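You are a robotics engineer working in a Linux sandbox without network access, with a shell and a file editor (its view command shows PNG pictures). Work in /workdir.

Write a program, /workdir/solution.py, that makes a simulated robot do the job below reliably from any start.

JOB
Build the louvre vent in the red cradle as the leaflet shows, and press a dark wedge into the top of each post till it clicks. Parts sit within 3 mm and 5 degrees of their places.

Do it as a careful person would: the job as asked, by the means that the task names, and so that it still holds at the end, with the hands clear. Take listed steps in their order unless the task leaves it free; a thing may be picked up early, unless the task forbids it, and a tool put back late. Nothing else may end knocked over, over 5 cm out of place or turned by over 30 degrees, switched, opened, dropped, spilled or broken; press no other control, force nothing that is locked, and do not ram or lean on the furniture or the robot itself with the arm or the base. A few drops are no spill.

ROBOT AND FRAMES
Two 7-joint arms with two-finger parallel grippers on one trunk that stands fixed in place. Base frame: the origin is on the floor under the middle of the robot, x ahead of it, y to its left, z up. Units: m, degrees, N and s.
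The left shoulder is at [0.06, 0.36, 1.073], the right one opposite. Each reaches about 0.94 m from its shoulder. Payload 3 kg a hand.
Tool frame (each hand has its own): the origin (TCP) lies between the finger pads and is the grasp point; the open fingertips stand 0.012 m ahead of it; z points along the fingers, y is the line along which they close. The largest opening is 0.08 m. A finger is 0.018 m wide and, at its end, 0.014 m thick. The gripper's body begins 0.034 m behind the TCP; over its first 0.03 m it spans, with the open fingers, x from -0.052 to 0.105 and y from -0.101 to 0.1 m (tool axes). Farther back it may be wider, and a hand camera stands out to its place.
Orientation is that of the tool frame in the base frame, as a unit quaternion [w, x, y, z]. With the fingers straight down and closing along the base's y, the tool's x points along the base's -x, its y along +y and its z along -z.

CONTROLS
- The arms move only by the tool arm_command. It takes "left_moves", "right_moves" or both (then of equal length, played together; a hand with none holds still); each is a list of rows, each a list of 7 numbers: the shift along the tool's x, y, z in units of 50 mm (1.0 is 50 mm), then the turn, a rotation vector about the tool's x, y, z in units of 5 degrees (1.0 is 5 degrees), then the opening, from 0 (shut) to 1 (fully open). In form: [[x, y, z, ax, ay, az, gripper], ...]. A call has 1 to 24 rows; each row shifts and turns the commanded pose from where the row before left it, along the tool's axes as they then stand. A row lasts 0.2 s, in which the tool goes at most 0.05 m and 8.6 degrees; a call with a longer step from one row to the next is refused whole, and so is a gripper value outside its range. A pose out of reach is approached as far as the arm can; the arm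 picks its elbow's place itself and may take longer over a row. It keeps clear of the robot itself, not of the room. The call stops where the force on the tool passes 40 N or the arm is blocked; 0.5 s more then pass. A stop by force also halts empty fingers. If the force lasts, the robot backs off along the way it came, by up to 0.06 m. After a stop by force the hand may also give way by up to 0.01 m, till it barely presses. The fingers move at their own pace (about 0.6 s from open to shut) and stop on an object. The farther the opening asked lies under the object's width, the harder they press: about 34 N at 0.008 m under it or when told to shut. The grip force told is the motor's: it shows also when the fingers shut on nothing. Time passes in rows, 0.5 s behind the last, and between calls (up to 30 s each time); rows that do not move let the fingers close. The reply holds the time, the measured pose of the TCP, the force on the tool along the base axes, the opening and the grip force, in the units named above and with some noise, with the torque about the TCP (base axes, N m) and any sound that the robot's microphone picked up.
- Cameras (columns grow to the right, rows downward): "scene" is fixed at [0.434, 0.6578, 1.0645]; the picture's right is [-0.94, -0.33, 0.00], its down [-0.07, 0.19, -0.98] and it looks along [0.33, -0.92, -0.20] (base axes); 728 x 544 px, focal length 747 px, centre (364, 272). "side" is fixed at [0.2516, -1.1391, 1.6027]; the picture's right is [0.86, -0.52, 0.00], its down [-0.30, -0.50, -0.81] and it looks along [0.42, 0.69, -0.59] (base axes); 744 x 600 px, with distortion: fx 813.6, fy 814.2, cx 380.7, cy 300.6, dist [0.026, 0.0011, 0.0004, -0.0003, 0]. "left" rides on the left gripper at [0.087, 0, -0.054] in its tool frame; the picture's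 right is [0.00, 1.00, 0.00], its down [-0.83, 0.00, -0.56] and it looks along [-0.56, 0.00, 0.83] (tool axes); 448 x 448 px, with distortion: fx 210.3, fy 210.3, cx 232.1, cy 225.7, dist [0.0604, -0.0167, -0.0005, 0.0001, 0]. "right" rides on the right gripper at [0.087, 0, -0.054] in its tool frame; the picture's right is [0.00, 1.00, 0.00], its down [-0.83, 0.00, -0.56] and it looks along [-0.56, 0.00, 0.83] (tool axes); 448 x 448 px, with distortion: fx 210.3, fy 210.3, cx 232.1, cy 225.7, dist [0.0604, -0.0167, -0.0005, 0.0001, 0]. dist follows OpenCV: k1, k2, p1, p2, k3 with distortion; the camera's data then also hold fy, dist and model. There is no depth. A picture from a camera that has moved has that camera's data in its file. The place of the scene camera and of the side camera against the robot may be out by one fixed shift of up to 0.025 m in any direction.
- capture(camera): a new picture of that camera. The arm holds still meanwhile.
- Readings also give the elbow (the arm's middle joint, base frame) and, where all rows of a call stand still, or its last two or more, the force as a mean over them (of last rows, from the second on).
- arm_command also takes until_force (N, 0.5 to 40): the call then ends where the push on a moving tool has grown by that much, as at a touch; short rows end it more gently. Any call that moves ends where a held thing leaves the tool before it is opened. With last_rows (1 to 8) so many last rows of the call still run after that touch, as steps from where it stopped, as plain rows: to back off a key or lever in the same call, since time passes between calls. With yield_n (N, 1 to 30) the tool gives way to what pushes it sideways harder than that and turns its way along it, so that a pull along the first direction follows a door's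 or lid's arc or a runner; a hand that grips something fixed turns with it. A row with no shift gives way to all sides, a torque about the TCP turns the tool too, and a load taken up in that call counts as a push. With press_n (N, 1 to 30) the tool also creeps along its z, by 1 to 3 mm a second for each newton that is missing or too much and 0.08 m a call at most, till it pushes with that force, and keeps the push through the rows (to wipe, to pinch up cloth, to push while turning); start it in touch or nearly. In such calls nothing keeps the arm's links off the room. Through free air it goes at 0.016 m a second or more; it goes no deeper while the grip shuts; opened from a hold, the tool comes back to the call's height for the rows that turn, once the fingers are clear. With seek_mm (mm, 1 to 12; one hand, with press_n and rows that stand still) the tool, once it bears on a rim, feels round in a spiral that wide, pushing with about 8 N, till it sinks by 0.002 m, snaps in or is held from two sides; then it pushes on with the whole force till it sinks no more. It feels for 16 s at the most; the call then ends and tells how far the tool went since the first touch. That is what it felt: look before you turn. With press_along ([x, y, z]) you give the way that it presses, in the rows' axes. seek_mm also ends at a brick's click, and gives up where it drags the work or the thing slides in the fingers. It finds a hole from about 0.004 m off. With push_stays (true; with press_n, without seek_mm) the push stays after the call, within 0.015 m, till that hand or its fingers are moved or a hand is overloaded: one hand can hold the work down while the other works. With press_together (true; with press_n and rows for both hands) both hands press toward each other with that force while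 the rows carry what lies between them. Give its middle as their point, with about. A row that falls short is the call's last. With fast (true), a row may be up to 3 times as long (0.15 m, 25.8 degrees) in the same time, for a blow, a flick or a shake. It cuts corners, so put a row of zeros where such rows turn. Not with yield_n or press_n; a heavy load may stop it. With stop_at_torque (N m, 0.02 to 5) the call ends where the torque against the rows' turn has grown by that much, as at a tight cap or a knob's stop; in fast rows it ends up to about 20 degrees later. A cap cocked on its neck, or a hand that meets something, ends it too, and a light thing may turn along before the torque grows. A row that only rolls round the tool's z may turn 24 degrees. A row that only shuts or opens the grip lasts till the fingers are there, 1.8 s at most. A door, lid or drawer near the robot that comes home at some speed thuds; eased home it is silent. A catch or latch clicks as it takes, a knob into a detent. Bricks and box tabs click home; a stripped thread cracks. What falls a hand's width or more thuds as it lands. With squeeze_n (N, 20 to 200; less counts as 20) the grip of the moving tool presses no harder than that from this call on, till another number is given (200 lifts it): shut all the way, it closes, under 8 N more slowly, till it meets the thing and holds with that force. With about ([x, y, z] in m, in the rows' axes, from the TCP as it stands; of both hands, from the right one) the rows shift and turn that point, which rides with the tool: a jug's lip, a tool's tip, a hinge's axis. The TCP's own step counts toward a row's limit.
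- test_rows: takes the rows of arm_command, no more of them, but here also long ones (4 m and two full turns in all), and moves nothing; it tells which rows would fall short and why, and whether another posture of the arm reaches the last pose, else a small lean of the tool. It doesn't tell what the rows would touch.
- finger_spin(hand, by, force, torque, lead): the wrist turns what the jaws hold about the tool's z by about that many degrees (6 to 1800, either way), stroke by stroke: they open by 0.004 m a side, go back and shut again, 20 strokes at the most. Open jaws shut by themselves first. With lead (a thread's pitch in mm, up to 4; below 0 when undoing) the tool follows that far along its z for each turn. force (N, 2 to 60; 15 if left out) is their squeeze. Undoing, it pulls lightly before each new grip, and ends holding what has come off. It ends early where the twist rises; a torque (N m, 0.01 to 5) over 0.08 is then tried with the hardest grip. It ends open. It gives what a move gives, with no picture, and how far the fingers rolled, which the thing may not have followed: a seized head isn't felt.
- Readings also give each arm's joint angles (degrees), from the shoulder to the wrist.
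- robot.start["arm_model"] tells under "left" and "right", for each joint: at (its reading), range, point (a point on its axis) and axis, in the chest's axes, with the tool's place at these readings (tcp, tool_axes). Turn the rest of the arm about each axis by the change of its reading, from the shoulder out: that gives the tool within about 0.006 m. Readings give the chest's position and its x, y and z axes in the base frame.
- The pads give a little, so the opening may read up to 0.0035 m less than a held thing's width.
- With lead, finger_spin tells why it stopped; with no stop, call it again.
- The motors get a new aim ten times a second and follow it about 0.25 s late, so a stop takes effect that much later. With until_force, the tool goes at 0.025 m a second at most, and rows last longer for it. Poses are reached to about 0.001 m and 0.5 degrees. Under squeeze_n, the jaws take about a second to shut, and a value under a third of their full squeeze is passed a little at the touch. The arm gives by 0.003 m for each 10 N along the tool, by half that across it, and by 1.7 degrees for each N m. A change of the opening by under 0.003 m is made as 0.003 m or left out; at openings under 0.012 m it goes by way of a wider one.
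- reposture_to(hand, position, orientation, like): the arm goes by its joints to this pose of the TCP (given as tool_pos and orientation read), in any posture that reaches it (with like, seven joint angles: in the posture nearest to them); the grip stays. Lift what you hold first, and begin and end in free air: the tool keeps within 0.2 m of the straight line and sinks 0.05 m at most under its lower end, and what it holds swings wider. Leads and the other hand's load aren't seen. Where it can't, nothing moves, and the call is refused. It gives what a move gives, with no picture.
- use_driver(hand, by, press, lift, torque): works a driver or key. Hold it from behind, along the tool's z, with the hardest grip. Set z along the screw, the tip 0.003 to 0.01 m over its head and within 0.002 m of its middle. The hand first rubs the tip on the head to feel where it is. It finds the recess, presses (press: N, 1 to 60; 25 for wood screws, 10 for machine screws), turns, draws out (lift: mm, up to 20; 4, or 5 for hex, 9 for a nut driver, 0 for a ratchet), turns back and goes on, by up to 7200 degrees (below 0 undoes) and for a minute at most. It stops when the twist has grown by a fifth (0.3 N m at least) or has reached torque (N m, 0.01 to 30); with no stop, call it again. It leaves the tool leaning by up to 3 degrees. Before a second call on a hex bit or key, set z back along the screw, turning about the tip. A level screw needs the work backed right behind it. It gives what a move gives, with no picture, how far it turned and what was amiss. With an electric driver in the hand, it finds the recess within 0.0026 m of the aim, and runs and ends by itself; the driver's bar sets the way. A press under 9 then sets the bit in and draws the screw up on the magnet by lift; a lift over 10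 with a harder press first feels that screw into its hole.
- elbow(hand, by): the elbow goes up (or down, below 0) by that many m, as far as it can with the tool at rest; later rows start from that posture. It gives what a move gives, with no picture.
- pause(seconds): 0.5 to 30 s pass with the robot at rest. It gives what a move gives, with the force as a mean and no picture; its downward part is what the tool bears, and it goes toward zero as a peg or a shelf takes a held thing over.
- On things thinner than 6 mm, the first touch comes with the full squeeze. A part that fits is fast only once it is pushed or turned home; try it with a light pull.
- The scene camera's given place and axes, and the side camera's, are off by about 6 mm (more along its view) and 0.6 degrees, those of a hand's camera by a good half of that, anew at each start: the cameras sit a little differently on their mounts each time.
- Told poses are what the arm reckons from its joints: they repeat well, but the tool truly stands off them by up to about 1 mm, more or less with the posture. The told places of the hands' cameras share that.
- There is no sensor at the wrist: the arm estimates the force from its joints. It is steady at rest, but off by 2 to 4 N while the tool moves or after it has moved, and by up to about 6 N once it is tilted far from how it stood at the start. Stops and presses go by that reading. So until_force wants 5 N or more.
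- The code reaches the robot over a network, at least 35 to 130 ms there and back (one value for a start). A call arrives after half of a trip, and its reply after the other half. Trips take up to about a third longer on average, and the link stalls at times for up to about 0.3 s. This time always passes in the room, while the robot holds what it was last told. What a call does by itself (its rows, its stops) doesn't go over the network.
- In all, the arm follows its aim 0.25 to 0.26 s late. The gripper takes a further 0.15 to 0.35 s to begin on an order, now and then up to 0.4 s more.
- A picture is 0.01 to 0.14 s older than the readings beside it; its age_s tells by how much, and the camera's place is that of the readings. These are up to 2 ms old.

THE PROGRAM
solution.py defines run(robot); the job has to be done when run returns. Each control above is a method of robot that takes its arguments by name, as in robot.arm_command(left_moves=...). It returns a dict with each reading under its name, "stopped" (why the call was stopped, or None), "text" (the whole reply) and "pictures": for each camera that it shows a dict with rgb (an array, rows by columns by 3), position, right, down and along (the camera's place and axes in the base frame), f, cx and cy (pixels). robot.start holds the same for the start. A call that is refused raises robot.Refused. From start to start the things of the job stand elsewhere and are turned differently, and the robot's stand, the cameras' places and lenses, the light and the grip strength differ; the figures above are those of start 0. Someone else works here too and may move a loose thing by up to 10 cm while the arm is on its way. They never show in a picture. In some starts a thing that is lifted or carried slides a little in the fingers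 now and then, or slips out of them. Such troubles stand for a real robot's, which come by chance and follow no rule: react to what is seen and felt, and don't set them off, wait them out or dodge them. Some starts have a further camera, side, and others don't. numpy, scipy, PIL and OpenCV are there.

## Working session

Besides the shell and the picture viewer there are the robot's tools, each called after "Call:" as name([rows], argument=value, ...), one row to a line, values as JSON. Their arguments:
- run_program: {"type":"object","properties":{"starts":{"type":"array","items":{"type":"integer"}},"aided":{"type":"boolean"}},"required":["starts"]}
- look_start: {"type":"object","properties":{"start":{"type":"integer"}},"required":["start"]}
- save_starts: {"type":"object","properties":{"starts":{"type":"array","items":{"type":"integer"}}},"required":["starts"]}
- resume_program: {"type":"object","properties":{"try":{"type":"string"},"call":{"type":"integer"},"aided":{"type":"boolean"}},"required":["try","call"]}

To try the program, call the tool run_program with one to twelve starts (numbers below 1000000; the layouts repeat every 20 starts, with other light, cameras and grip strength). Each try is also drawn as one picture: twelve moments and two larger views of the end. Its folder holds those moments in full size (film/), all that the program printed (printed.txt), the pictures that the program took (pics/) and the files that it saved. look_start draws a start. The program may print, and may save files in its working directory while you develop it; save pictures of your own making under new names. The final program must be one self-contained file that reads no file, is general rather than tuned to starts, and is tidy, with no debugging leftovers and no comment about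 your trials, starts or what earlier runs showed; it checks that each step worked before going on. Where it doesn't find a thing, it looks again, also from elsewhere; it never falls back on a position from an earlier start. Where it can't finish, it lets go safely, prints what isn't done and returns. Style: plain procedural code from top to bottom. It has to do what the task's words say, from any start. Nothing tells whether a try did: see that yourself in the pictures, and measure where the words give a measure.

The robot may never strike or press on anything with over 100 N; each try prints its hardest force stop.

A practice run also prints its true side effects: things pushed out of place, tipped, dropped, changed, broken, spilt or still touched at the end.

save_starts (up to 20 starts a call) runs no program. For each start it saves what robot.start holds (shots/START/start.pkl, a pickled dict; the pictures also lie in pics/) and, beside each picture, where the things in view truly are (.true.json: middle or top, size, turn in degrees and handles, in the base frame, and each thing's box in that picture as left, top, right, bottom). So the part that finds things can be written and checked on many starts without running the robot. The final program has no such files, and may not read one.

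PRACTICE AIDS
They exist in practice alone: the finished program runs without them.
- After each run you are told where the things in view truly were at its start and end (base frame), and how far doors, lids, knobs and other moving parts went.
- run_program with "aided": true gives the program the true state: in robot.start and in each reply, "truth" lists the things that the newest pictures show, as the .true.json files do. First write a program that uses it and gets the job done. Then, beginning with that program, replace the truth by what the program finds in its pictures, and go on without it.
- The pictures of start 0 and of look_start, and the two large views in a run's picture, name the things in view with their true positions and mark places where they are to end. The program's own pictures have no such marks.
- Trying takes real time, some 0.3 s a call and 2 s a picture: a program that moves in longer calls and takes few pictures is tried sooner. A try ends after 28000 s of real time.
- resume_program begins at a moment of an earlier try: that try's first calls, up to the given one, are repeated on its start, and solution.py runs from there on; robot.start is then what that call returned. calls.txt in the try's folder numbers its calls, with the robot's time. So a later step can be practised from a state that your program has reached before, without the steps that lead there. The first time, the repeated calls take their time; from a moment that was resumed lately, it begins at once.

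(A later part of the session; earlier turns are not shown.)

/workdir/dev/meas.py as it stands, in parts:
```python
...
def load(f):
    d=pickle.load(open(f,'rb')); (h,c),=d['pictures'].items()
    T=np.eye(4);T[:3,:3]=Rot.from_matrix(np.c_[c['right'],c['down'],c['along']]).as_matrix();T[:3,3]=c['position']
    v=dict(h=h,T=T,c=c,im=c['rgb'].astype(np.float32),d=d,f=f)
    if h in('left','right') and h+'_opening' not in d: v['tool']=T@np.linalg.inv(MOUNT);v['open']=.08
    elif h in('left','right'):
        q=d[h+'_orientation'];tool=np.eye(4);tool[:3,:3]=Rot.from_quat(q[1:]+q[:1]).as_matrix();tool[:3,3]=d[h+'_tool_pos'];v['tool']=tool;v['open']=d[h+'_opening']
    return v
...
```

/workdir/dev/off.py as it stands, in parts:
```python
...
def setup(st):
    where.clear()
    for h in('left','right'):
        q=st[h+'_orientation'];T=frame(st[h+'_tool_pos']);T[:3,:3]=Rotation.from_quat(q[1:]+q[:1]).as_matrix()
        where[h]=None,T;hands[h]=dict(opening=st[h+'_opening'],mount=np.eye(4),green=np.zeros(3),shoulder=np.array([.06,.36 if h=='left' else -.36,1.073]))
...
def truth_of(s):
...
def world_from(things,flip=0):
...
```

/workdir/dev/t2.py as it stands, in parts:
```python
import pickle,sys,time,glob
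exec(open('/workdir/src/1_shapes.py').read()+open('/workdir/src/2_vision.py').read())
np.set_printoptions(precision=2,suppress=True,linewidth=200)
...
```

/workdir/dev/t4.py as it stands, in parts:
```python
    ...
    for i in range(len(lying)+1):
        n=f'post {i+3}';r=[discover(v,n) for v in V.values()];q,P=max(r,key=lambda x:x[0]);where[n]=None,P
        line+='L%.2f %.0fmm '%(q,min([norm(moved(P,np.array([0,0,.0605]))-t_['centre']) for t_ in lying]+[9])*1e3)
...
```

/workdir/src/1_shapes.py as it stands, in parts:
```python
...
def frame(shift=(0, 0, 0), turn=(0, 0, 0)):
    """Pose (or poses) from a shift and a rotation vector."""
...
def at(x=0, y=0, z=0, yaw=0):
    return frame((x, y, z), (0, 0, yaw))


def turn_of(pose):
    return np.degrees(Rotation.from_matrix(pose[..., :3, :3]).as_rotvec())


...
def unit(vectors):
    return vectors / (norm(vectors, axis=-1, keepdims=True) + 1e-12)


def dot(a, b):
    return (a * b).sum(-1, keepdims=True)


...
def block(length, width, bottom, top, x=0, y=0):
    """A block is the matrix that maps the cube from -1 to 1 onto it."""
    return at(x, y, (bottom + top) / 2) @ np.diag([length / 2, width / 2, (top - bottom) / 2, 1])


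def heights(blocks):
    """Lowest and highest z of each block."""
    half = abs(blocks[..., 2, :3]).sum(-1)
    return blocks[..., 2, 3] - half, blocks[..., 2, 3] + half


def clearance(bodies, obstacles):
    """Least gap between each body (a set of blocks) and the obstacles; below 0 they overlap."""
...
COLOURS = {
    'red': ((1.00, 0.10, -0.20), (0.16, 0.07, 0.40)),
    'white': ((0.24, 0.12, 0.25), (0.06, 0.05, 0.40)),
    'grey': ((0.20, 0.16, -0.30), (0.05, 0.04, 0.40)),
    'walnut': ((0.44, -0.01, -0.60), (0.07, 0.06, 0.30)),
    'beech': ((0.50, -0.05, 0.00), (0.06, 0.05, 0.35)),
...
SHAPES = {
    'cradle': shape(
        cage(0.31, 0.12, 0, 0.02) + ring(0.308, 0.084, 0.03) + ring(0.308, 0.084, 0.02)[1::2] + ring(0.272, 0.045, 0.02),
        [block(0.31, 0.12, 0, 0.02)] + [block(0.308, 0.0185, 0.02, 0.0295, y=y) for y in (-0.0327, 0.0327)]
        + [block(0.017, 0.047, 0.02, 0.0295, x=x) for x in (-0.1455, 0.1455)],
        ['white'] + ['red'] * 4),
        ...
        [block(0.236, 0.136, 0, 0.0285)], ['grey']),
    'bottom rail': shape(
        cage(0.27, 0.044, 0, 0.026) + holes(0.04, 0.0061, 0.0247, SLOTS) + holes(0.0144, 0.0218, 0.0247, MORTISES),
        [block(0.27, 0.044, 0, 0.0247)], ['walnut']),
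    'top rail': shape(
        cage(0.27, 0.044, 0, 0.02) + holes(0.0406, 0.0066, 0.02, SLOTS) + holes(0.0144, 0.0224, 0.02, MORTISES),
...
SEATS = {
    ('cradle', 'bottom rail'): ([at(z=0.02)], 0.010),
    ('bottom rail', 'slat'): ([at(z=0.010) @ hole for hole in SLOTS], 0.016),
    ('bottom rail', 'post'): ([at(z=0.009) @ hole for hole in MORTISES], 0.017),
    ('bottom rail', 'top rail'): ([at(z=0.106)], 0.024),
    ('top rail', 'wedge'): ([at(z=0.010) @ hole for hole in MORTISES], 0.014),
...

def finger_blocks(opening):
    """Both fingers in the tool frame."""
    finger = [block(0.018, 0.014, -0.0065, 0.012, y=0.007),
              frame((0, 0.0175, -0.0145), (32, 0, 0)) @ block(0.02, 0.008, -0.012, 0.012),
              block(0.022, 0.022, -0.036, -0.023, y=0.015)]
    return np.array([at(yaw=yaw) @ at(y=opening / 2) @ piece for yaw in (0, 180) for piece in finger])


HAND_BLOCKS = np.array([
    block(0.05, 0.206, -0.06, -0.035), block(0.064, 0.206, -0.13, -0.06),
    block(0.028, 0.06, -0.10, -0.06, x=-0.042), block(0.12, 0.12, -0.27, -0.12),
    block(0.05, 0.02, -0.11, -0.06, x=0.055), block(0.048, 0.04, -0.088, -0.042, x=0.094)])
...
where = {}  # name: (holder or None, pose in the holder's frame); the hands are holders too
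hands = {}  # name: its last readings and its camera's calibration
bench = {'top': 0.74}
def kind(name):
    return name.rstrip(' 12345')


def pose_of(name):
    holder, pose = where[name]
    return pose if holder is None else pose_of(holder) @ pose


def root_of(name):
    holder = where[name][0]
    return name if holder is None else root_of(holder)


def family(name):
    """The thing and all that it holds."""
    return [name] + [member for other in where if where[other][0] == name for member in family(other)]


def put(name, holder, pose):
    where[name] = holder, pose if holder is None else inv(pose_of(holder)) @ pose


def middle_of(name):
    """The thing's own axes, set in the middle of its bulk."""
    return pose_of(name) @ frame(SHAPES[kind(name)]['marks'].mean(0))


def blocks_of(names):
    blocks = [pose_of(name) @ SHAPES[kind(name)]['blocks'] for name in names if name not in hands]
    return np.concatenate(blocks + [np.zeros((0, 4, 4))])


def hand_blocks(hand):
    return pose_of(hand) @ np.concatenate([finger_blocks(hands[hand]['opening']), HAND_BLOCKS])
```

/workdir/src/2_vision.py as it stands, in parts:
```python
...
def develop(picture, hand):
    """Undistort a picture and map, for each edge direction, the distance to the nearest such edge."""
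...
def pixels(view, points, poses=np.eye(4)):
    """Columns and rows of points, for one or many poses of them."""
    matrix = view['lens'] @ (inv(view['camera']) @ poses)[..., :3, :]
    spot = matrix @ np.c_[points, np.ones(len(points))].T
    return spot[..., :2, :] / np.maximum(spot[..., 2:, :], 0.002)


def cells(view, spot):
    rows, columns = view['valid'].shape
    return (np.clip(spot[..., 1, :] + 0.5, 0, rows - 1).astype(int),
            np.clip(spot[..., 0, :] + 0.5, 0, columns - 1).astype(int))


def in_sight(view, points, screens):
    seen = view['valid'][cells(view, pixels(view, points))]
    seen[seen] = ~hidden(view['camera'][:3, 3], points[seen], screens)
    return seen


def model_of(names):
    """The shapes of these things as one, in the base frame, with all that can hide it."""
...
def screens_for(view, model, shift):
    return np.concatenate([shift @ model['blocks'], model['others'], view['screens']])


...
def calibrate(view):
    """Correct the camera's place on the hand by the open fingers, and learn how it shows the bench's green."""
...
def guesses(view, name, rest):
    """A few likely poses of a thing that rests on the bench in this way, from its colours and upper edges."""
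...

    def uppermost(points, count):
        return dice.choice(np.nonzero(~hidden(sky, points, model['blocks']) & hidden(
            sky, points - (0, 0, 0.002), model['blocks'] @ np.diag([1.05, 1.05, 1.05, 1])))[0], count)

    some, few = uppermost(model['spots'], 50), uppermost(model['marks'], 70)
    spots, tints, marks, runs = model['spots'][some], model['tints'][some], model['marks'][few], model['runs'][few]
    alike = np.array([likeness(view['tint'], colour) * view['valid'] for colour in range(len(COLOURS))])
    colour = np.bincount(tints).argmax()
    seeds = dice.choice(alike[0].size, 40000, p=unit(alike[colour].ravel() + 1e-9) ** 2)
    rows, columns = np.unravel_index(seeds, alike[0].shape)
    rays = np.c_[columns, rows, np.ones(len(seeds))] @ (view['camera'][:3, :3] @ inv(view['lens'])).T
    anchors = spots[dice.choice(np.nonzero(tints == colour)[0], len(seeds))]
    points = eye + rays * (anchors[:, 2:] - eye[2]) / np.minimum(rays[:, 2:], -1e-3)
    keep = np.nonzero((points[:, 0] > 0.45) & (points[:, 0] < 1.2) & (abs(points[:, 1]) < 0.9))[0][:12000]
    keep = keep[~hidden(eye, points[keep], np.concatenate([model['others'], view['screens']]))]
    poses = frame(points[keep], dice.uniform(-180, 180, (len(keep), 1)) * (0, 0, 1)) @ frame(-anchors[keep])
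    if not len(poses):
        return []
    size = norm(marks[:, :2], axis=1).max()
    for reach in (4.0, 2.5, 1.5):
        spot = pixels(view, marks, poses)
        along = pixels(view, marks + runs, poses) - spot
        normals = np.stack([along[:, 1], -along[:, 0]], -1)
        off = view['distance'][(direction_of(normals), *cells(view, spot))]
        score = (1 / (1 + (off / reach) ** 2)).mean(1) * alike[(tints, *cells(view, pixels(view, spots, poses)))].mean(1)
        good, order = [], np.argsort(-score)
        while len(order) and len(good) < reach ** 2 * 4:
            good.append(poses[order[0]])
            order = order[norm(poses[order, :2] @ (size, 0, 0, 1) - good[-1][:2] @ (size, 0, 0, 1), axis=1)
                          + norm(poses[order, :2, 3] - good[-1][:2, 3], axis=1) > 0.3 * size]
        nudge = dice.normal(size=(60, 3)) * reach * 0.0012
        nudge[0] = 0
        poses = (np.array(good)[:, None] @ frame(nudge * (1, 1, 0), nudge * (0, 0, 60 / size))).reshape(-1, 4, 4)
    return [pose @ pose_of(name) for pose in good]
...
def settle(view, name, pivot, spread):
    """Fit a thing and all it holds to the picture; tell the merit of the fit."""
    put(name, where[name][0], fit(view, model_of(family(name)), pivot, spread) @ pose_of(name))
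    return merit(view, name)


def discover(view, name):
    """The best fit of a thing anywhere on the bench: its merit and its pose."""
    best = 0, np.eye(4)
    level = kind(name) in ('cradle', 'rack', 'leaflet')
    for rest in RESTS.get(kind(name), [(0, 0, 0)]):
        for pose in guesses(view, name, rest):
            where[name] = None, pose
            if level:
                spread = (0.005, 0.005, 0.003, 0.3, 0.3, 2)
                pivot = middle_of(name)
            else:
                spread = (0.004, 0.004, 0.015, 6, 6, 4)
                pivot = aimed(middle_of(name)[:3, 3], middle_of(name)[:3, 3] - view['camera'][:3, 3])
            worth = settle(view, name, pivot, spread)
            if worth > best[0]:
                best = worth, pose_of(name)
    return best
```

View /tmp/a.png

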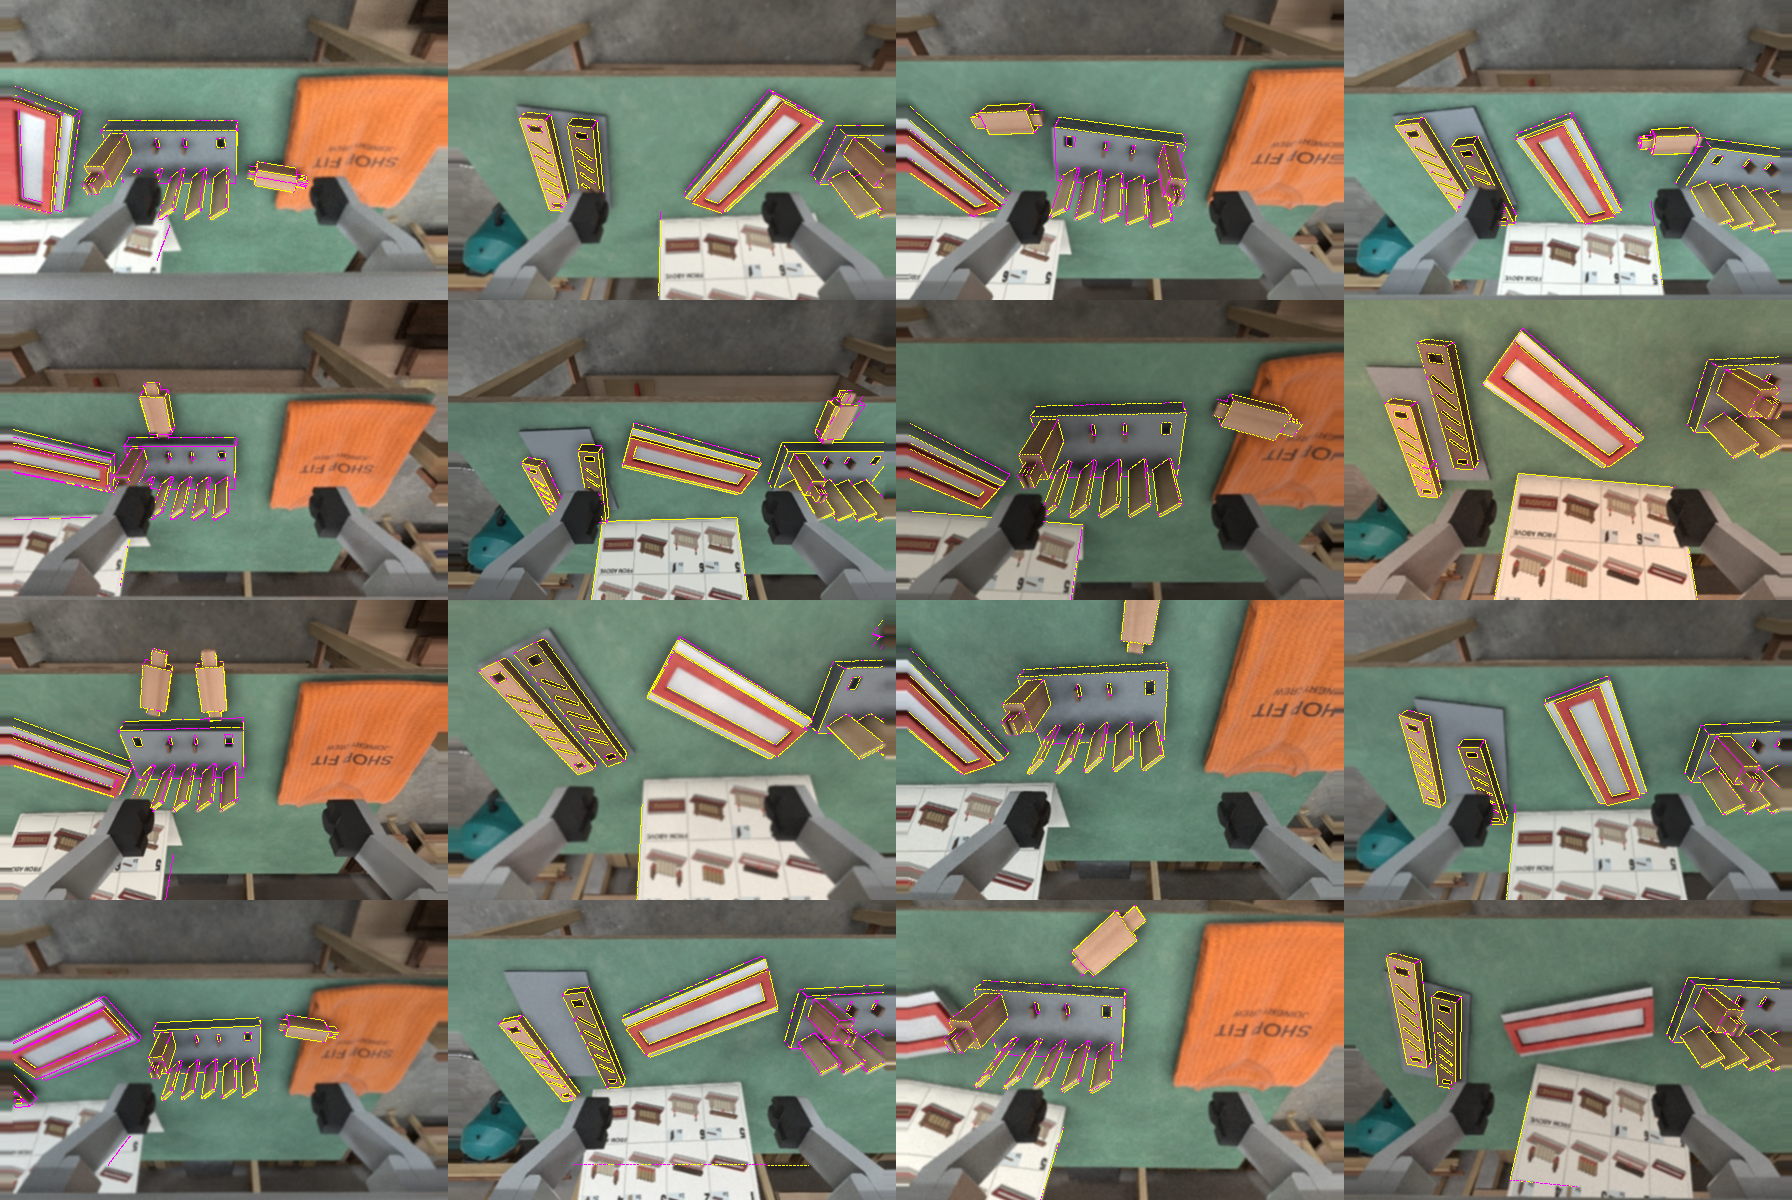

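```bash
cd /workdir; cat > dev/t5.py <<'E'
exec(open('/workdir/dev/off.py').read())
s=17;st=pickle.load(open(f'/workdir/shots/{s}/start.pkl','rb'));setup(st);world_from(truth_of(s))
v=develop(st['pictures']['right'],'right');print(calibrate(v),hands['right']['green'])
print(settle(v,'cradle',middle_of('cradle'),(.005,.005,.003,.3,.3,2)));P=pose_of('cradle')
m=model_of(['cradle']);seen=in_sight(v,m['spots'],screens_for(v,m,np.eye(4)));t=v['tint'][cells(v,pixels(v,m['spots'][seen]))]
for k in(0,1): print(np.percentile(t[m['tints'][seen]==k],[10,50,90],axis=0))
setup(st)
for i in range(4):
    print([ (round(norm(g[:3,3]-P[:3,3])*1e3),round(turn_of(inv(P)@g)[2])) for g in guesses(v,'cradle',(0,0,0))],discover(v,'cradle')[0])
E
python3 dev/t5.py
```

```text
True [-0.22 -0.16  4.67]
0.8687623889820498
[[ 0.78  0.07 -0.42]
 [ 0.99  0.11 -0.15]
 [ 1.13  0.13 -0.03]]
[[ 0.06  0.05 -0.42]
 [ 0.25  0.14  0.22]
 [ 0.48  0.16  0.54]]
[(435, 152), (456, 140), (494, 154), (355, -27), (389, -28), (429, -35), (376, 154), (489, -29), (480, -43)] 0.8676790165784183
[(6, 1), (440, -28), (375, 155), (23, 2), (450, -32), (435, 147), (357, -29), (358, 87), (443, -47)] 0.8700107730214853
[(2, 180), (4, 1), (446, 153), (433, 144), (30, 178), (366, -26), (427, 158), (363, -25), (383, -94)] 0.8667198832071563
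[(426, -35), (494, -29), (358, -30), (513, -28), (422, 146), (442, 146), (473, 138), (449, -41), (533, -39)] 0.8696450995400569
```

```bash
cd /workdir; python3 - <<'E'
p='src/2_vision.py';s=open(p).read()
s=s.replace("colour = np.bincount(tints).argmax()","colour = (np.bincount(tints, minlength=len(COLOURS)) ** 2 / (alike.sum((1, 2)) + 1000)).argmax()")
s=s.replace("        score = (1 / (1 + (off / reach) ** 2)).mean(1) * alike[(tints, *cells(view, pixels(view, spots, poses)))].mean(1)\n",
"        match = np.log(0.1 + alike[(tints, *cells(view, pixels(view, spots, poses)))]).mean(1)\n        score = (1 / (1 + (off / reach) ** 2)).mean(1) * np.exp(match)\n")
s=s.replace("""            if worth > best[0]:
                best = worth, pose_of(name)""","""            others = blocks_of(other for other in where if other not in family(name))
            if worth > best[0] and clearance(blocks_of([name])[None], others)[0] > -0.008:
                best = worth, pose_of(name)""")
open(p,'w').write(s)
E
cat > src/3_plan.py <<'E'


# ---------------------------------------------------------------- choosing grips and routes

DOWN = np.diag([-1.0, 1, -1, 1])
FULL_STRETCH = 0.712  # from the shoulder to the wrist
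SYMMETRY = np.array([at(), at(yaw=180)])


def grips(yaw, width, points, leans, cost, back=0.0):
    """Grips as (tool pose in the part's frame, width, cost). A lean below 0 lowers the hand's camera."""
    return [(at(*point) @ at(yaw=yaw + flip) @ DOWN @ frame(turn=(0, lean, 0)) @ at(z=-back), width,
             cost + (point[0] / 0.04) ** 2 + (abs(lean) < 60) * (lean / (20 if lean > 0 else 28)) ** 2)
            for point in points for flip in (0, 180) for lean in leans]


LEANS = (-45, -35, -25, -12, 0, 12, 25)
ALONG_RAIL = (-0.06, -0.04, -0.02, 0, 0.02, 0.04, 0.06)

# Grips from above, with which a part can be seated.
GRIPS = {
    'bottom rail': grips(0, 0.044, [(x, 0, 0.026) for x in ALONG_RAIL], (-8, 0), 0)
    + grips(0, 0.044, [(x, 0, 0.029) for x in ALONG_RAIL], (15, 30, 40), 0),
    'top rail': grips(0, 0.044, [(x, 0, 0.018) for x in ALONG_RAIL], (-8, 0), 0)
    + grips(0, 0.044, [(x, 0, 0.02) for x in ALONG_RAIL], (15, 30, 40), 0),
    'slat': grips(90, 0.04, [(0, 0, 0.104)], LEANS, 0) + grips(0, 0.006, [(0, 0, 0.105)], LEANS, 0.5),
    'post': grips(0, 0.044, [(0, 0, 0.094)], LEANS, 0) + grips(90, 0.014, [(0, 0, 0.115)], LEANS, 0.7),
    'wedge': grips(0, 0.02, [(0, 0, 0.032)], LEANS, 0) + grips(90, 0.0066, [(0, 0, 0.032)], LEANS, 0.3),
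}

# Grips on the side of a part that lies flat; it is then held upright for the other hand to take.
SIDE_GRIPS = {
    'slat': grips(90, 0.04, [(0, 0, 0.04)], (-90,), 0, 0.01) + grips(90, 0.04, [(0, 0, 0.04)], (90,), 2, 0.01),
    'post': grips(0, 0.044, [(0, 0, 0.05)], (-105, -90, -75), 0, 0.008) + grips(0, 0.044, [(0, 0, 0.04)], (90,), 2, 0.008)
    + grips(90, 0.026, [(0, 0, 0.05)], (-105, -90, -75), 0, 0.013) + grips(90, 0.026, [(0, 0, 0.04)], (90,), 2, 0.013),
    'wedge': grips(0, 0.02, [(0, 0, 0.011)], (-90,), 0, 0.0105),
}


def posture(hand, tools):
    """With the elbow up: the arm's stretch, the bend of its wrist and the roll of its last joint."""
    z = tools[..., :3, 2]
    line = tools[..., :3, 3] - 0.207 * z - hands[hand]['shoulder']
    forearm = line
    for _ in range(3):
        offset = unit(forearm - z * dot(forearm, z))
        stretch = norm(line - 0.088 * offset, axis=-1, keepdims=True)
        ahead = unit(line - 0.088 * offset)
        droop = np.arccos(np.clip((stretch ** 2 + 0.0476) / (0.7856 * stretch), -1, 1)) + 0.211
        forearm = ahead * np.cos(droop) - unit((0, 0, 1) - ahead * ahead[..., 2:]) * np.sin(droop)
    roll = np.degrees(np.arctan2(dot(offset, tools[..., :3, 1]), -dot(offset, tools[..., :3, 0])))
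    roll = ((-roll if hand == 'left' else roll) + 225) % 360 - 225
    return stretch[..., 0], np.degrees(np.arccos(np.clip(dot(forearm, z), -1, 1)))[..., 0], roll[..., 0]


def strain(hand, tools):
    """The cost of holding the tool in these poses; infinite where the arm can't."""
    stretch, bend, roll = posture(hand, tools)
    cost = (np.maximum(stretch - 0.69, 0) / 0.02) ** 2 + (np.maximum(35 - bend, 0) / 15) ** 2 + 0.3 * (roll / 180) ** 2
    cost += (np.maximum(abs(roll + 45) - 135, 0) / 12) ** 2
    able = (stretch < FULL_STRETCH) & (stretch > 0.3) & (bend > 12) & (bend < 150) & (abs(roll + 45) < 154)
    return np.where(able, cost, np.inf)


def fixed_things(but=()):
    return [name for name in where if root_of(name) not in hands and name not in but]


def sky(but=()):
    """The height above which a hand and its load pass over everything except the leaflet."""
    return heights(blocks_of(fixed_things([*but, 'leaflet'])))[1].max(initial=bench['top'] + 0.13) + 0.018


def obstacles(but=()):
    return np.concatenate([blocks_of(fixed_things(but)), [block(1.2, 2.4, 0, bench['top'], x=1.1)]])


def rate(hand, name, part, choices, around):
    """For a part in this pose: the cost of each grip, and how wide the fingers can open there."""
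    tools = part @ np.array([grip[0] for grip in choices])
    rise = max(0, sky([name]) - heights(part @ SHAPES[kind(name)]['blocks'])[0].min())
    cost = np.maximum(strain(hand, tools), strain(hand, at(z=rise) @ tools)) + [grip[2] for grip in choices]
    cost[tools[:, 2, 2] > -0.6] = np.inf
    openings = np.zeros(len(tools))
    able = np.nonzero(np.isfinite(cost))[0]
    if len(able):
        spares = np.array([0.011, 0.006, 0.003])
        wide = np.array([choices[i][1] for i in able])[:, None] + 2 * spares
        fingers = np.array([tools[i] @ FINGERS[round(opening * 1000)] for i, row in zip(able, wide) for opening in row])
        tight = crowding(clearance(fingers, around), 0.002).reshape(-1, 3) + 0.002 / spares
        cost[able] += tight.min(1) + crowding(clearance(tools[able, None] @ HAND_BLOCKS, around) - 0.002, 0.005)
        openings[able] = wide[np.arange(len(able)), tight.argmin(1)]
    return cost, openings


def crowding(gap, scale):
    return np.where(gap > 0.0003, scale / np.maximum(gap, 0.0003), np.inf)


def seat_pose(seat, name):
    holder, number = seat
    return pose_of(holder) @ SEATS[kind(holder), kind(name)][0][number]


def occupant(seat, name):
    """The part of this one's kind that sits in the seat, if any."""
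    for other in family(seat[0]):
        if kind(other) == kind(name) and norm(pose_of(other)[:2, 3] - seat_pose(seat, name)[:2, 3]) < 0.012:
            return other


def seats_for(name):
    """The seats that this part could go into now."""
    holders = [holder for holder in where if (kind(holder), kind(name)) in SEATS and root_of(holder) in ('rack', 'cradle')]
    seats = [(holder, i) for holder in holders for i in range(len(SEATS[kind(holder), kind(name)][0]))]
    return [seat for seat in seats if occupant(seat, name) in (None, name)]


def self_clear(name, choices):
    """Those grips in which the part stays clear of the hand's body."""
    bodies = np.array([grip[0] for grip in choices])[:, None] @ HAND_BLOCKS
    return [grip for grip, gap in zip(choices, clearance(bodies, SHAPES[kind(name)]['blocks'])) if gap > 0.003]


def plan(name, goal, barred=()):
    """The next hop on the cheapest way of a part to its goal seat.

    Gives the cost of the whole way, the hand, the grip, the opening, and the seat that the hop
    ends in; no seat means that the part is to be held out to the other hand.
    """
    choices, around, giver = self_clear(name, GRIPS[kind(name)]), obstacles([name]), where[name][0]
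    seats = [goal] + [seat for seat in seats_for(name) if seat != goal and occupant(seat, name) is None]
    costs = np.array([[np.min([rate(hand, name, seat_pose(seat, name) @ twin, choices, around)[0] for twin in SYMMETRY], 0)
                       for hand in hands] for seat in seats])
    hop = (costs[:, None] + costs[None]).min((2, 3)) + 5
    togo = np.r_[0, np.full(len(seats) - 1, np.inf)]
    for _ in range(3):
        togo = np.minimum(togo, (hop + togo).min(1))
    onward = costs + togo[:, None, None]
    if giver in hands:
        around = np.concatenate([around, hand_blocks(giver)])
    options = [(np.inf, None, None, None, None)]
    for h, hand in enumerate(hands):
        if hand == giver:
            continue
        cost, openings = rate(hand, name, pose_of(name), choices, around)
        options += [(cost[i] + onward[:, h, i].min(), hand, grip, openings[i], seats[onward[:, h, i].argmin()])
                    for i, grip in enumerate(choices)]
        if kind(name) in SIDE_GRIPS and giver is None:
            cost, openings = rate(hand, name, pose_of(name), SIDE_GRIPS[kind(name)], around)
            options += [(cost[i] + 8 + onward[:, 1 - h].min(), hand, grip, openings[i], None)
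                        for i, grip in enumerate(SIDE_GRIPS[kind(name)])]
    return min((option for option in options if (option[1], id(option[2])) not in barred), key=lambda option: option[0])
E
python3 - <<'E'
p='/workdir/src/1_shapes.py';s=open(p).read()
a=s.index('def finger_blocks');b=s.index('HAND_BLOCKS =')
s=s[:a].rstrip()+'''

# Both fingers in the tool frame, for each opening in millimetres, and the rest of the hand.
FINGER = np.array([block(0.018, 0.014, -0.0065, 0.012, y=0.007), block(0.022, 0.022, -0.036, -0.023, y=0.015),
                   frame((0, 0.0175, -0.0145), (32, 0, 0)) @ block(0.02, 0.008, -0.012, 0.012)])
FINGERS = [np.concatenate([at(yaw=yaw) @ at(y=opening / 2000) @ FINGER for yaw in (0, 180)]) for opening in range(84)]
'''+s[b:]
s=s.replace("finger_blocks(hands[hand]['opening'])","FINGERS[max(0, round(hands[hand]['opening'] * 1000))]")
open(p,'w').write(s)
E
cat > dev/t6.py <<'E'
exec(open('/workdir/dev/off.py').read())
def desc(n,o):
    c,h,g,op,seat=o
    if h is None: return 'NONE!!!!!'
    lean=np.degrees(np.arcsin(g[0][2,0]))
    return '%s%.0f/%+.0f%s>%s(%.0f)'%(h[0].upper(),g[1]*1e3,lean,'@%d'%(g[0][0,3]*1e3) if 'rail' in n else '','air' if seat is None else seat[0][0]+str(seat[1]),c)
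def transfer(n,goal):
    out=[]
    for k in range(5):
        o=plan(n,goal);out.append(desc(n,o))
        if o[1] is None: put(n,goal[0],seat_pose(goal,n));break
        if o[4] is None:
            h=o[1];put(n,None,at(.62,0,1.0,0));continue
        put(n,o[4][0],seat_pose(o[4],n))
        if o[4]==goal: break
    return '+'.join(out)
for s in map(int,sys.argv[1:]):
    st=pickle.load(open(f'/workdir/shots/{s}/start.pkl','rb'));setup(st);lying=world_from(truth_of(s));t0=time.time()
    if 'leaflet' not in where:
        V=[develop(st['pictures'][h],h) for h in hands];[calibrate(v) for v in V];where['leaflet']=None,max([discover(v,'leaflet') for v in V],key=lambda x:x[0])[1]
    for i,t in enumerate(lying): where[f'post {i+3}']=None,at(*t['centre'],t['yaw'])@frame(turn=(0,90,0))@at(z=-.0605)
    print('--',s,'cradle',pose_of('cradle')[:2,3],round(turn_of(pose_of('cradle'))[2]),'rack',pose_of('rack')[:2,3],'leaf',pose_of('leaflet')[:2,3])
    line=''
    for holder,k in(('cradle','bottom rail'),('bottom rail','slat'),('bottom rail','post'),('bottom rail','top rail'),('top rail','wedge')):
        goals=[(holder,i) for i in range(len(SEATS[holder,k][0]))];parts=[n for n in where if kind(n)==k]
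        while goals:
            best=[min((plan(n,g)[0],n,g) for n in parts) for g in goals];c,n,g=max(best,key=lambda b:b[0] if np.isfinite(b[0]) else -1)
            line+=transfer(n,g)+' ';goals.remove(g);parts.remove(n)
        line+='| '
    print('  ',line,'%.0fs'%(time.time()-t0))
E
time python3 dev/t6.py 0 1 2 3 4 5 6 7 8 9 > /tmp/o1 & time python3 dev/t6.py 10 11 12 13 14 15 16 17 18 19 > /tmp/o2; wait; cat /tmp/o1 /tmp/o2
```

```text
-- 0 cradle [ 0.73 -0.2 ] -159 rack [0.75 0.06] leaf [ 0.96 -0.19]
   R44/+0@0>c0(1) | R40/-12>b4(2) R40/-12>b2(5) L40/-25>b3(11)+R40/+0>b1(1) L40/+25>b3(11)+R40/+0>b0(1) L40/+0>r0(11)+L40/-25>b3(4) | R44/+12>b0(3) R14/-12>b1(4) | R44/-8@0>b0(1) | R20/-12>t0(2) R20/+0>t1(1) |  3s
-- 1 cradle [ 0.7  -0.25] 134 rack [0.72 0.07] leaf [ 1.02 -0.1 ]
   R44/+0@0>c0(1) | R40/-12>b0(3) R40/+12>b1(4) R40/+12>b2(4) L40/-12>r4(9)+R40/+0>b3(2) L40/-12>r4(9)+R40/+0>b4(2) | R14/+0>b0(3) L44/+0>b1(1) | R44/+0@0>b0(1) | R7/+0>t0(2) L20/+0>t1(1) |  3s
-- 2 cradle [ 0.71 -0.18] 111 rack [0.73 0.17] leaf [0.74 0.6 ]
   R44/+0@0>c0(1) | R40/-12>b0(2) R40/+25>b1(6) L40/-12>b4(8)+R40/+0>b2(1) L40/-12>b4(8)+R40/+0>b3(1) L40/-12>b4(2) | R44/+0>b0(1) L44/+0>b1(1) | R44/+0@0>b0(1) | R20/-12>t0(2) L20/+0>t1(1) |  3s
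-- 3 cradle [ 0.79 -0.16] -28 rack [0.77 0.12] leaf [ 1.17 -0.16]
   R44/+0@0>c0(1) | L40/-25>b0(10)+R6/-12>b4(2) R40/-25>b3(5) L40/-25>b0(9)+R40/+0>b2(1) L6/-25>b0(11)+R40/+0>b1(1) L40/+12>r0(10)+L40/-25>b0(3) | R14/-35>b1(7) L44/-90>air(9)+R44/+0>b0(1) | R44/+0@0>b0(1) | R20/-25>t1(4) L20/+0>t0(2) |  3s
-- 4 cradle [ 0.71 -0.19] 179 rack [0.71 0.18] leaf [ 0.94 -0.1 ]
   R44/+0@0>c0(1) | R40/-12>b3(2) R40/+25>b0(6) L40/-12>b4(8)+R40/+0>b1(1) L40/-25>b2(3) L40/-12>b4(2) | R44/+0>b0(2) L44/+0>b1(1) | R44/+0@0>b0(1) | R20/-12>t0(2) L20/+0>t1(1) |  2s
-- 5 cradle [ 0.81 -0.2 ] -157 rack [0.79 0.18] leaf [ 1.03 -0.18]
   R44/+0@0>c0(1) | R40/-35>b4(6) L40/-12>r4(13)+R40/-35>b2(6) L40/-12>r4(13)+R40/-35>b3(6) L40/-12>r4(13)+R40/-35>b1(6) L40/-12>r4(13)+R40/-35>b0(6) | L44/+0>r1(8)+R44/-12>b1(2) NONE!!!!! | R44/+0@0>b0(1) | NONE!!!!! NONE!!!!! |  2s
-- 6 cradle [ 0.75 -0.06] -173 rack [0.74 0.21] leaf [ 0.95 -0.04]
   R44/+0@0>c0(1) | L40/-25>b0(3) L40/-25>b1(4) L40/-12>b2(2) L40/-12>b3(2) L40/+0>b4(1) | L44/+0>b1(15)+R44/+25>b0(9) L44/+0>b1(1) | R44/+0@0>b0(1) | L20/+0>t1(10)+R20/-25>t0(4) L20/+0>t1(1) |  3s
-- 7 cradle [ 0.74 -0.16] -166 rack [0.71 0.16] leaf [ 1.23 -0.15]
   R44/+0@0>c0(1) | R40/-12>b4(2) R40/+25>b0(7) L40/-35>b1(6) L40/-25>b2(3) L40/-25>b3(4) | R44/+12>b0(3) L44/-12>b1(1) | R44/-8@0>b0(1) | R20/-12>t0(2) L20/-12>t1(2) |  3s
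-- 8 cradle [ 0.76 -0.16] 71 rack [0.77 0.17] leaf [ 1.01 -0.22]
   R44/+0@0>c0(1) | R40/-25>b0(7) L6/-35>b1(10) L6/-35>b2(10) L6/-35>b3(10) L40/+12>r0(16)+L6/-35>b4(9) | R14/-12>b1(3) L44/-90>air(10)+R44/+0>b0(1) | R44/-8@-40>b0(3) | R7/-25>t0(4) L7/-25>t1(5) |  2s
-- 9 cradle [ 0.72 -0.08] -85 rack [0.73 0.22] leaf [ 0.97 -0.16]
   R44/+0@0>c0(1) | R40/-25>b4(4) L40/+0>b0(7)+R40/+0>b3(1) L40/-25>b2(5) L40/+0>b1(1) L40/+0>b0(1) | R44/-12>b1(3) L44/+0>b0(1) | R44/+0@0>b0(1) | R7/-25>t1(5) L20/+0>t0(1) |  3s
-- 10 cradle [ 0.75 -0.19] 47 rack [0.71 0.17] leaf [ 1.12 -0.03]
   R44/+0@0>c0(1) | R40/-12>b0(3) L40/+0>r4(9)+R40/-12>b2(3) L40/+0>r4(9)+R40/-12>b3(3) R40/+25>b4(9) L40/+0>r4(9)+R40/-12>b1(3) | R14/-12>b1(4) L44/-75>air(9)+R44/+0>b0(1) | R44/-8@20>b0(2) | R20/-12>t0(2) R7/-25>t1(4) |  3s
-- 11 cradle [0.76 0.01] -30 rack [0.72 0.28] leaf [ 0.96 -0.08]
   R44/-8@0>c0(2) | L40/+0>b1(9)+R6/-12>b4(3) L40/-25>b3(3) L40/-12>b2(2) L40/+0>b1(1) L40/+0>b0(1) | R14/-35>b1(6) L44/+0>b0(1) | R44/-8@0>b0(1) | L20/+0>t0(11)+R7/-25>t1(5) L20/+0>t0(1) |  2s
-- 12 cradle [ 0.74 -0.22] 60 rack [0.72 0.07] leaf [ 0.95 -0.2 ]
   R44/+0@0>c0(1) | R40/+0>b0(1) R40/-12>b1(2) R40/-12>b2(2) L40/+0>r3(7)+R40/-12>b3(1) R40/-25>b4(6) | L44/-75>air(9)+R44/+0>b1(1) L44/-75>air(9)+R44/+0>b0(1) | R44/+0@0>b0(1) | R20/+0>t0(1) R20/+0>t1(1) |  3s
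-- 13 cradle [ 0.73 -0.15] 22 rack [0.73 0.17] leaf [ 0.96 -0.17]
   R44/+0@0>c0(1) | R40/-25>b4(3) L40/-25>b3(3) L40/-25>b2(3) L40/-12>b1(2) L40/-12>b0(2) | R44/+25>b1(9) L44/-75>air(9)+R44/+0>b0(1) | R44/+0@0>b0(1) | R20/-12>t1(2) L20/-12>t0(2) |  3s
-- 14 cradle [ 0.78 -0.12] 167 rack [0.72 0.21] leaf [1.07 0.12]
   R44/+0@0>c0(1) | L40/-12>b4(9)+R6/-12>b0(2) R40/-25>b2(4) L40/-12>b4(8)+R40/-12>b1(2) L40/-25>b3(3) L40/-12>b4(2) | L44/+0>b1(14)+R44/+25>b0(8) L44/+0>b1(1) | R44/+0@0>b0(1) | R20/-25>t0(4) L20/+0>t1(1) |  3s
-- 15 cradle [ 0.75 -0.11] -65 rack [0.77 0.22] leaf [ 1.06 -0.17]
   R44/+0@0>c0(1) | L40/+0>b0(7)+R40/+0>b4(1) L40/+0>b0(7)+R40/+0>b3(1) L40/+0>b0(7)+R40/+0>b2(1) L40/-12>b0(8)+R40/+0>b1(1) L40/+0>b0(2) | R44/-25>b1(4) L44/-90>air(9)+L44/+0>b0(1) | R44/-8@40>b0(3) | L20/+0>t0(7)+R20/+0>t1(1) L20/+0>t0(1) |  3s
-- 16 cradle [ 0.78 -0.21] 37 rack [0.72 0.07] leaf [ 0.96 -0.25]
   R44/+0@0>c0(1) | R40/-12>b4(1) R40/+12>b3(4) R40/+12>b2(4) R40/-25>b1(7) L40/-12>r4(8)+R40/+0>b0(1) | R44/+0>b0(1) NONE!!!!! | R44/+0@0>b0(1) | R20/-25>t1(4) R20/+0>t0(1) |  2s
-- 17 cradle [ 0.76 -0.12] 102 rack [0.73 0.21] leaf [ 0.94 -0.02]
   R44/+0@0>c0(2) | R40/-25>b2(3) L6/-12>b4(9)+R40/+0>b1(1) L6/-12>b4(9)+R40/+0>b0(1) L6/-12>b4(9)+R40/+0>b3(1) L40/+0>r4(10)+R40/-25>b4(4) | R44/-12>b0(1) L44/-75>air(9)+L44/+0>b1(1) | R44/+0@0>b0(1) | R20/-25>t0(3) L20/+0>t1(1) |  3s
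-- 18 cradle [ 0.84 -0.17] -49 rack [0.77 0.12] leaf [ 1.  -0.2]
   R44/-8@0>c0(2) | R40/-25>b1(12)+R6/-25>b4(4) L6/-35>b0(19)+R40/-45>b3(8) L6/-12>r4(13)+R40/-25>b2(4) L6/-12>r4(12)+R40/-25>b1(4) L6/-35>b0(10) | R14/-25>b1(6) L44/-75>air(9)+R44/+0>b0(1) | R44/-8@20>b0(2) | R7/-25>t1(4) L20/-12>t0(2) |  2s
-- 19 cradle [ 0.74 -0.23] 65 rack [0.72 0.12] leaf [ 0.91 -0.16]
   R44/+0@0>c0(1) | R40/-12>b0(2) R40/+12>b4(4) L40/+0>r4(8)+R40/-12>b2(2) L40/+0>r4(8)+R40/-12>b3(2) R40/+25>b1(6) | R44/+0>b0(1) R14/-25>b1(5) | R44/+0@0>b0(1) | R20/+0>t0(1) R20/-12>t1(2) |  3s
real	0m25.631s
user	0m25.010s
sys	0m0.368s

real	0m25.683s
user	0m50.267s
sys	0m0.712s
```

```bash
cd /workdir; grep -h "stopped\|Stopped\|heard" -r runs/004_start1/printed.txt runs/005_start1/printed.txt | cut -c1-260 | head -8; grep -h "^move" runs/004_start1/printed.txt | grep -v None | cut -c1-300 | head -5; tail -5 runs/004_start1/calls.txt | cut -c1-300; cat dev/e4.py | head -30
```

```text
move right [ 0.703 -0.249  0.771] err [ 0.1  0.  20.4] [ 0.04  0.11 -0.05] stopped in row 6 (right hand): the force on the tool changed by as much as was asked; the commanded pose now lies on the row's line, as far along as the tool got F [-0.8, -0.1, -0.7] t 
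   touch 39.1 [0.7031, -0.249, 0.7914] [-0.001, 0.391, 0.92, 0.0] F [-0.8, -0.1, -0.7] T [-0.03, -0.16, -0.06] 0.0437 stopped in row 6 (right hand): the force on the tool changed by as much as was asked; the commanded pose now lies on the row's line, as far al
move right [ 0.6794 -0.2245  0.853 ] err [ 0.7 -0.2 28.1] [0.12 0.11 0.08] stopped in row 5 (right hand): the force on the tool changed by as much as was asked; the commanded pose now lies on the row's line, as far along as the tool got F [-0.1, 0.6, 0.8] t 80
   touch 80.7 [0.6801, -0.2247, 0.8811] [-0.001, 0.008, 1.0, 0.001] F [-0.1, 0.6, 0.8] T [-0.03, -0.2, -0.1] 0.006 stopped in row 5 (right hand): the force on the tool changed by as much as was asked; the commanded pose now lies on the row's line, as far along
   seek 86.5 [0.6763, -0.2259, 0.8647] [-0.001, 0.008, 1.0, 0.0] F [0.3, 0.8, 0.9] T [-0.13, -0.01, -0.16] 0.006 stopped in row 5 (right hand): it sank and bears again, or is held from two sides; the commanded pose is now the measured one []
   seek 124.9 [0.7108, -0.2522, 0.799] [-0.014, 0.028, 1.0, 0.005] F [-0.2, 0.6, 1.8] T [0.02, -0.13, -0.01] 0.0 stopped in row 5 (right hand): it sank and bears again, or is held from two sides; the commanded pose is now the measured one []
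move right [ 0.6245 -0.1677  0.847 ] err [-0.2  1.1 28.5] [-0.28  0.38  0.05] stopped in row 5 (right hand): the force on the tool changed by as much as was asked; the commanded pose now lies on the row's line, as far along as the tool got F [-0.6, -0.1, 0.6] 
   touch 159.0 [0.6243, -0.1666, 0.8755] [-0.004, -0.375, 0.927, -0.001] F [-0.6, -0.1, 0.6] T [-0.03, -0.19, 0.0] 0.026 stopped in row 5 (right hand): the force on the tool changed by as much as was asked; the commanded pose now lies on the row's line, as far
move right [ 0.703 -0.249  0.771] err [ 0.1  0.  20.4] [ 0.04  0.11 -0.05] stopped in row 6 (right hand): the force on the tool changed by as much as was asked; the commanded pose now lies on the row's line, as far along as the tool got F [-0.8, -0.1, -0.7] t 39.1 real 2.15 [] [12.1, 41.0, -2.4, 102
move right [ 0.6794 -0.2245  0.853 ] err [ 0.7 -0.2 28.1] [0.12 0.11 0.08] stopped in row 5 (right hand): the force on the tool changed by as much as was asked; the commanded pose now lies on the row's line, as far along as the tool got F [-0.1, 0.6, 0.8] t 80.7 real 3.10 [] [6.1, 28.8, 6.6, 108.1, 
move right [ 0.6245 -0.1677  0.847 ] err [-0.2  1.1 28.5] [-0.28  0.38  0.05] stopped in row 5 (right hand): the force on the tool changed by as much as was asked; the commanded pose now lies on the row's line, as far along as the tool got F [-0.6, -0.1, 0.6] t 159.0 real 3.72 [] [-48.4, 77.9, 84.6,
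move right [ 0.6245 -0.1677  0.89  ] err [-0.1 -0.1 19.5] [0.38 0.28 0.05] stopped in row 6 (right hand): the force on the tool changed by as much as was asked; the commanded pose now lies on the row's line, as far along as the tool got F [0.6, -0.3, 1.0] t 200.7 real 5.14 [] [-48.9, 69.9, 84.2, 111
move right [ 0.6244 -0.1678  0.9094] err [ 0.2  0.1 12.3] [0. 0. 0.] stopped in row 6 (right hand): the force on the tool changed by as much as was asked; the commanded pose now lies on the row's line, as far along as the tool got F [-1.0, 0.6, 1.2] t 206.1 real 3.70 [] [-49.1, 69.1, 85.3, 110.9, -7
166 222.9 s capture
167 223.9 s arm_command
168 225.7 s arm_command
169 225.8 s capture
170 227.2 s arm_command
def run(robot):
    S['robot']=robot; S['r']=robot.start; h='right'
    known=set(robot.start)
    def show(tag):
        r=S['r'];print(tag,r['t'],r[h+'_tool_pos'],r[h+'_wrist_force'],r['stopped'],{k:r[k] for k in r if k not in known}, r['text'].split('chest axes')[1][70:])
    print(known); show('start')
    p,R=pose(h)
    move(h,p+[0,0,0.005],R,0)
    p,R=pose(h)
    move(h,p+[-0.0022,-0.0022,0],R,0)
    snap(h)
    p,R=pose(h)
    move(h,p+[0,0,-0.03],R,0,step=0.005,until_force=6); show('touch')
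    for i in range(8):
        S['r']=robot.arm_command(right_moves=[[0,0,0.04,0,0,0,0]]); show('press')
    grip(h,0.3);show('open')
```

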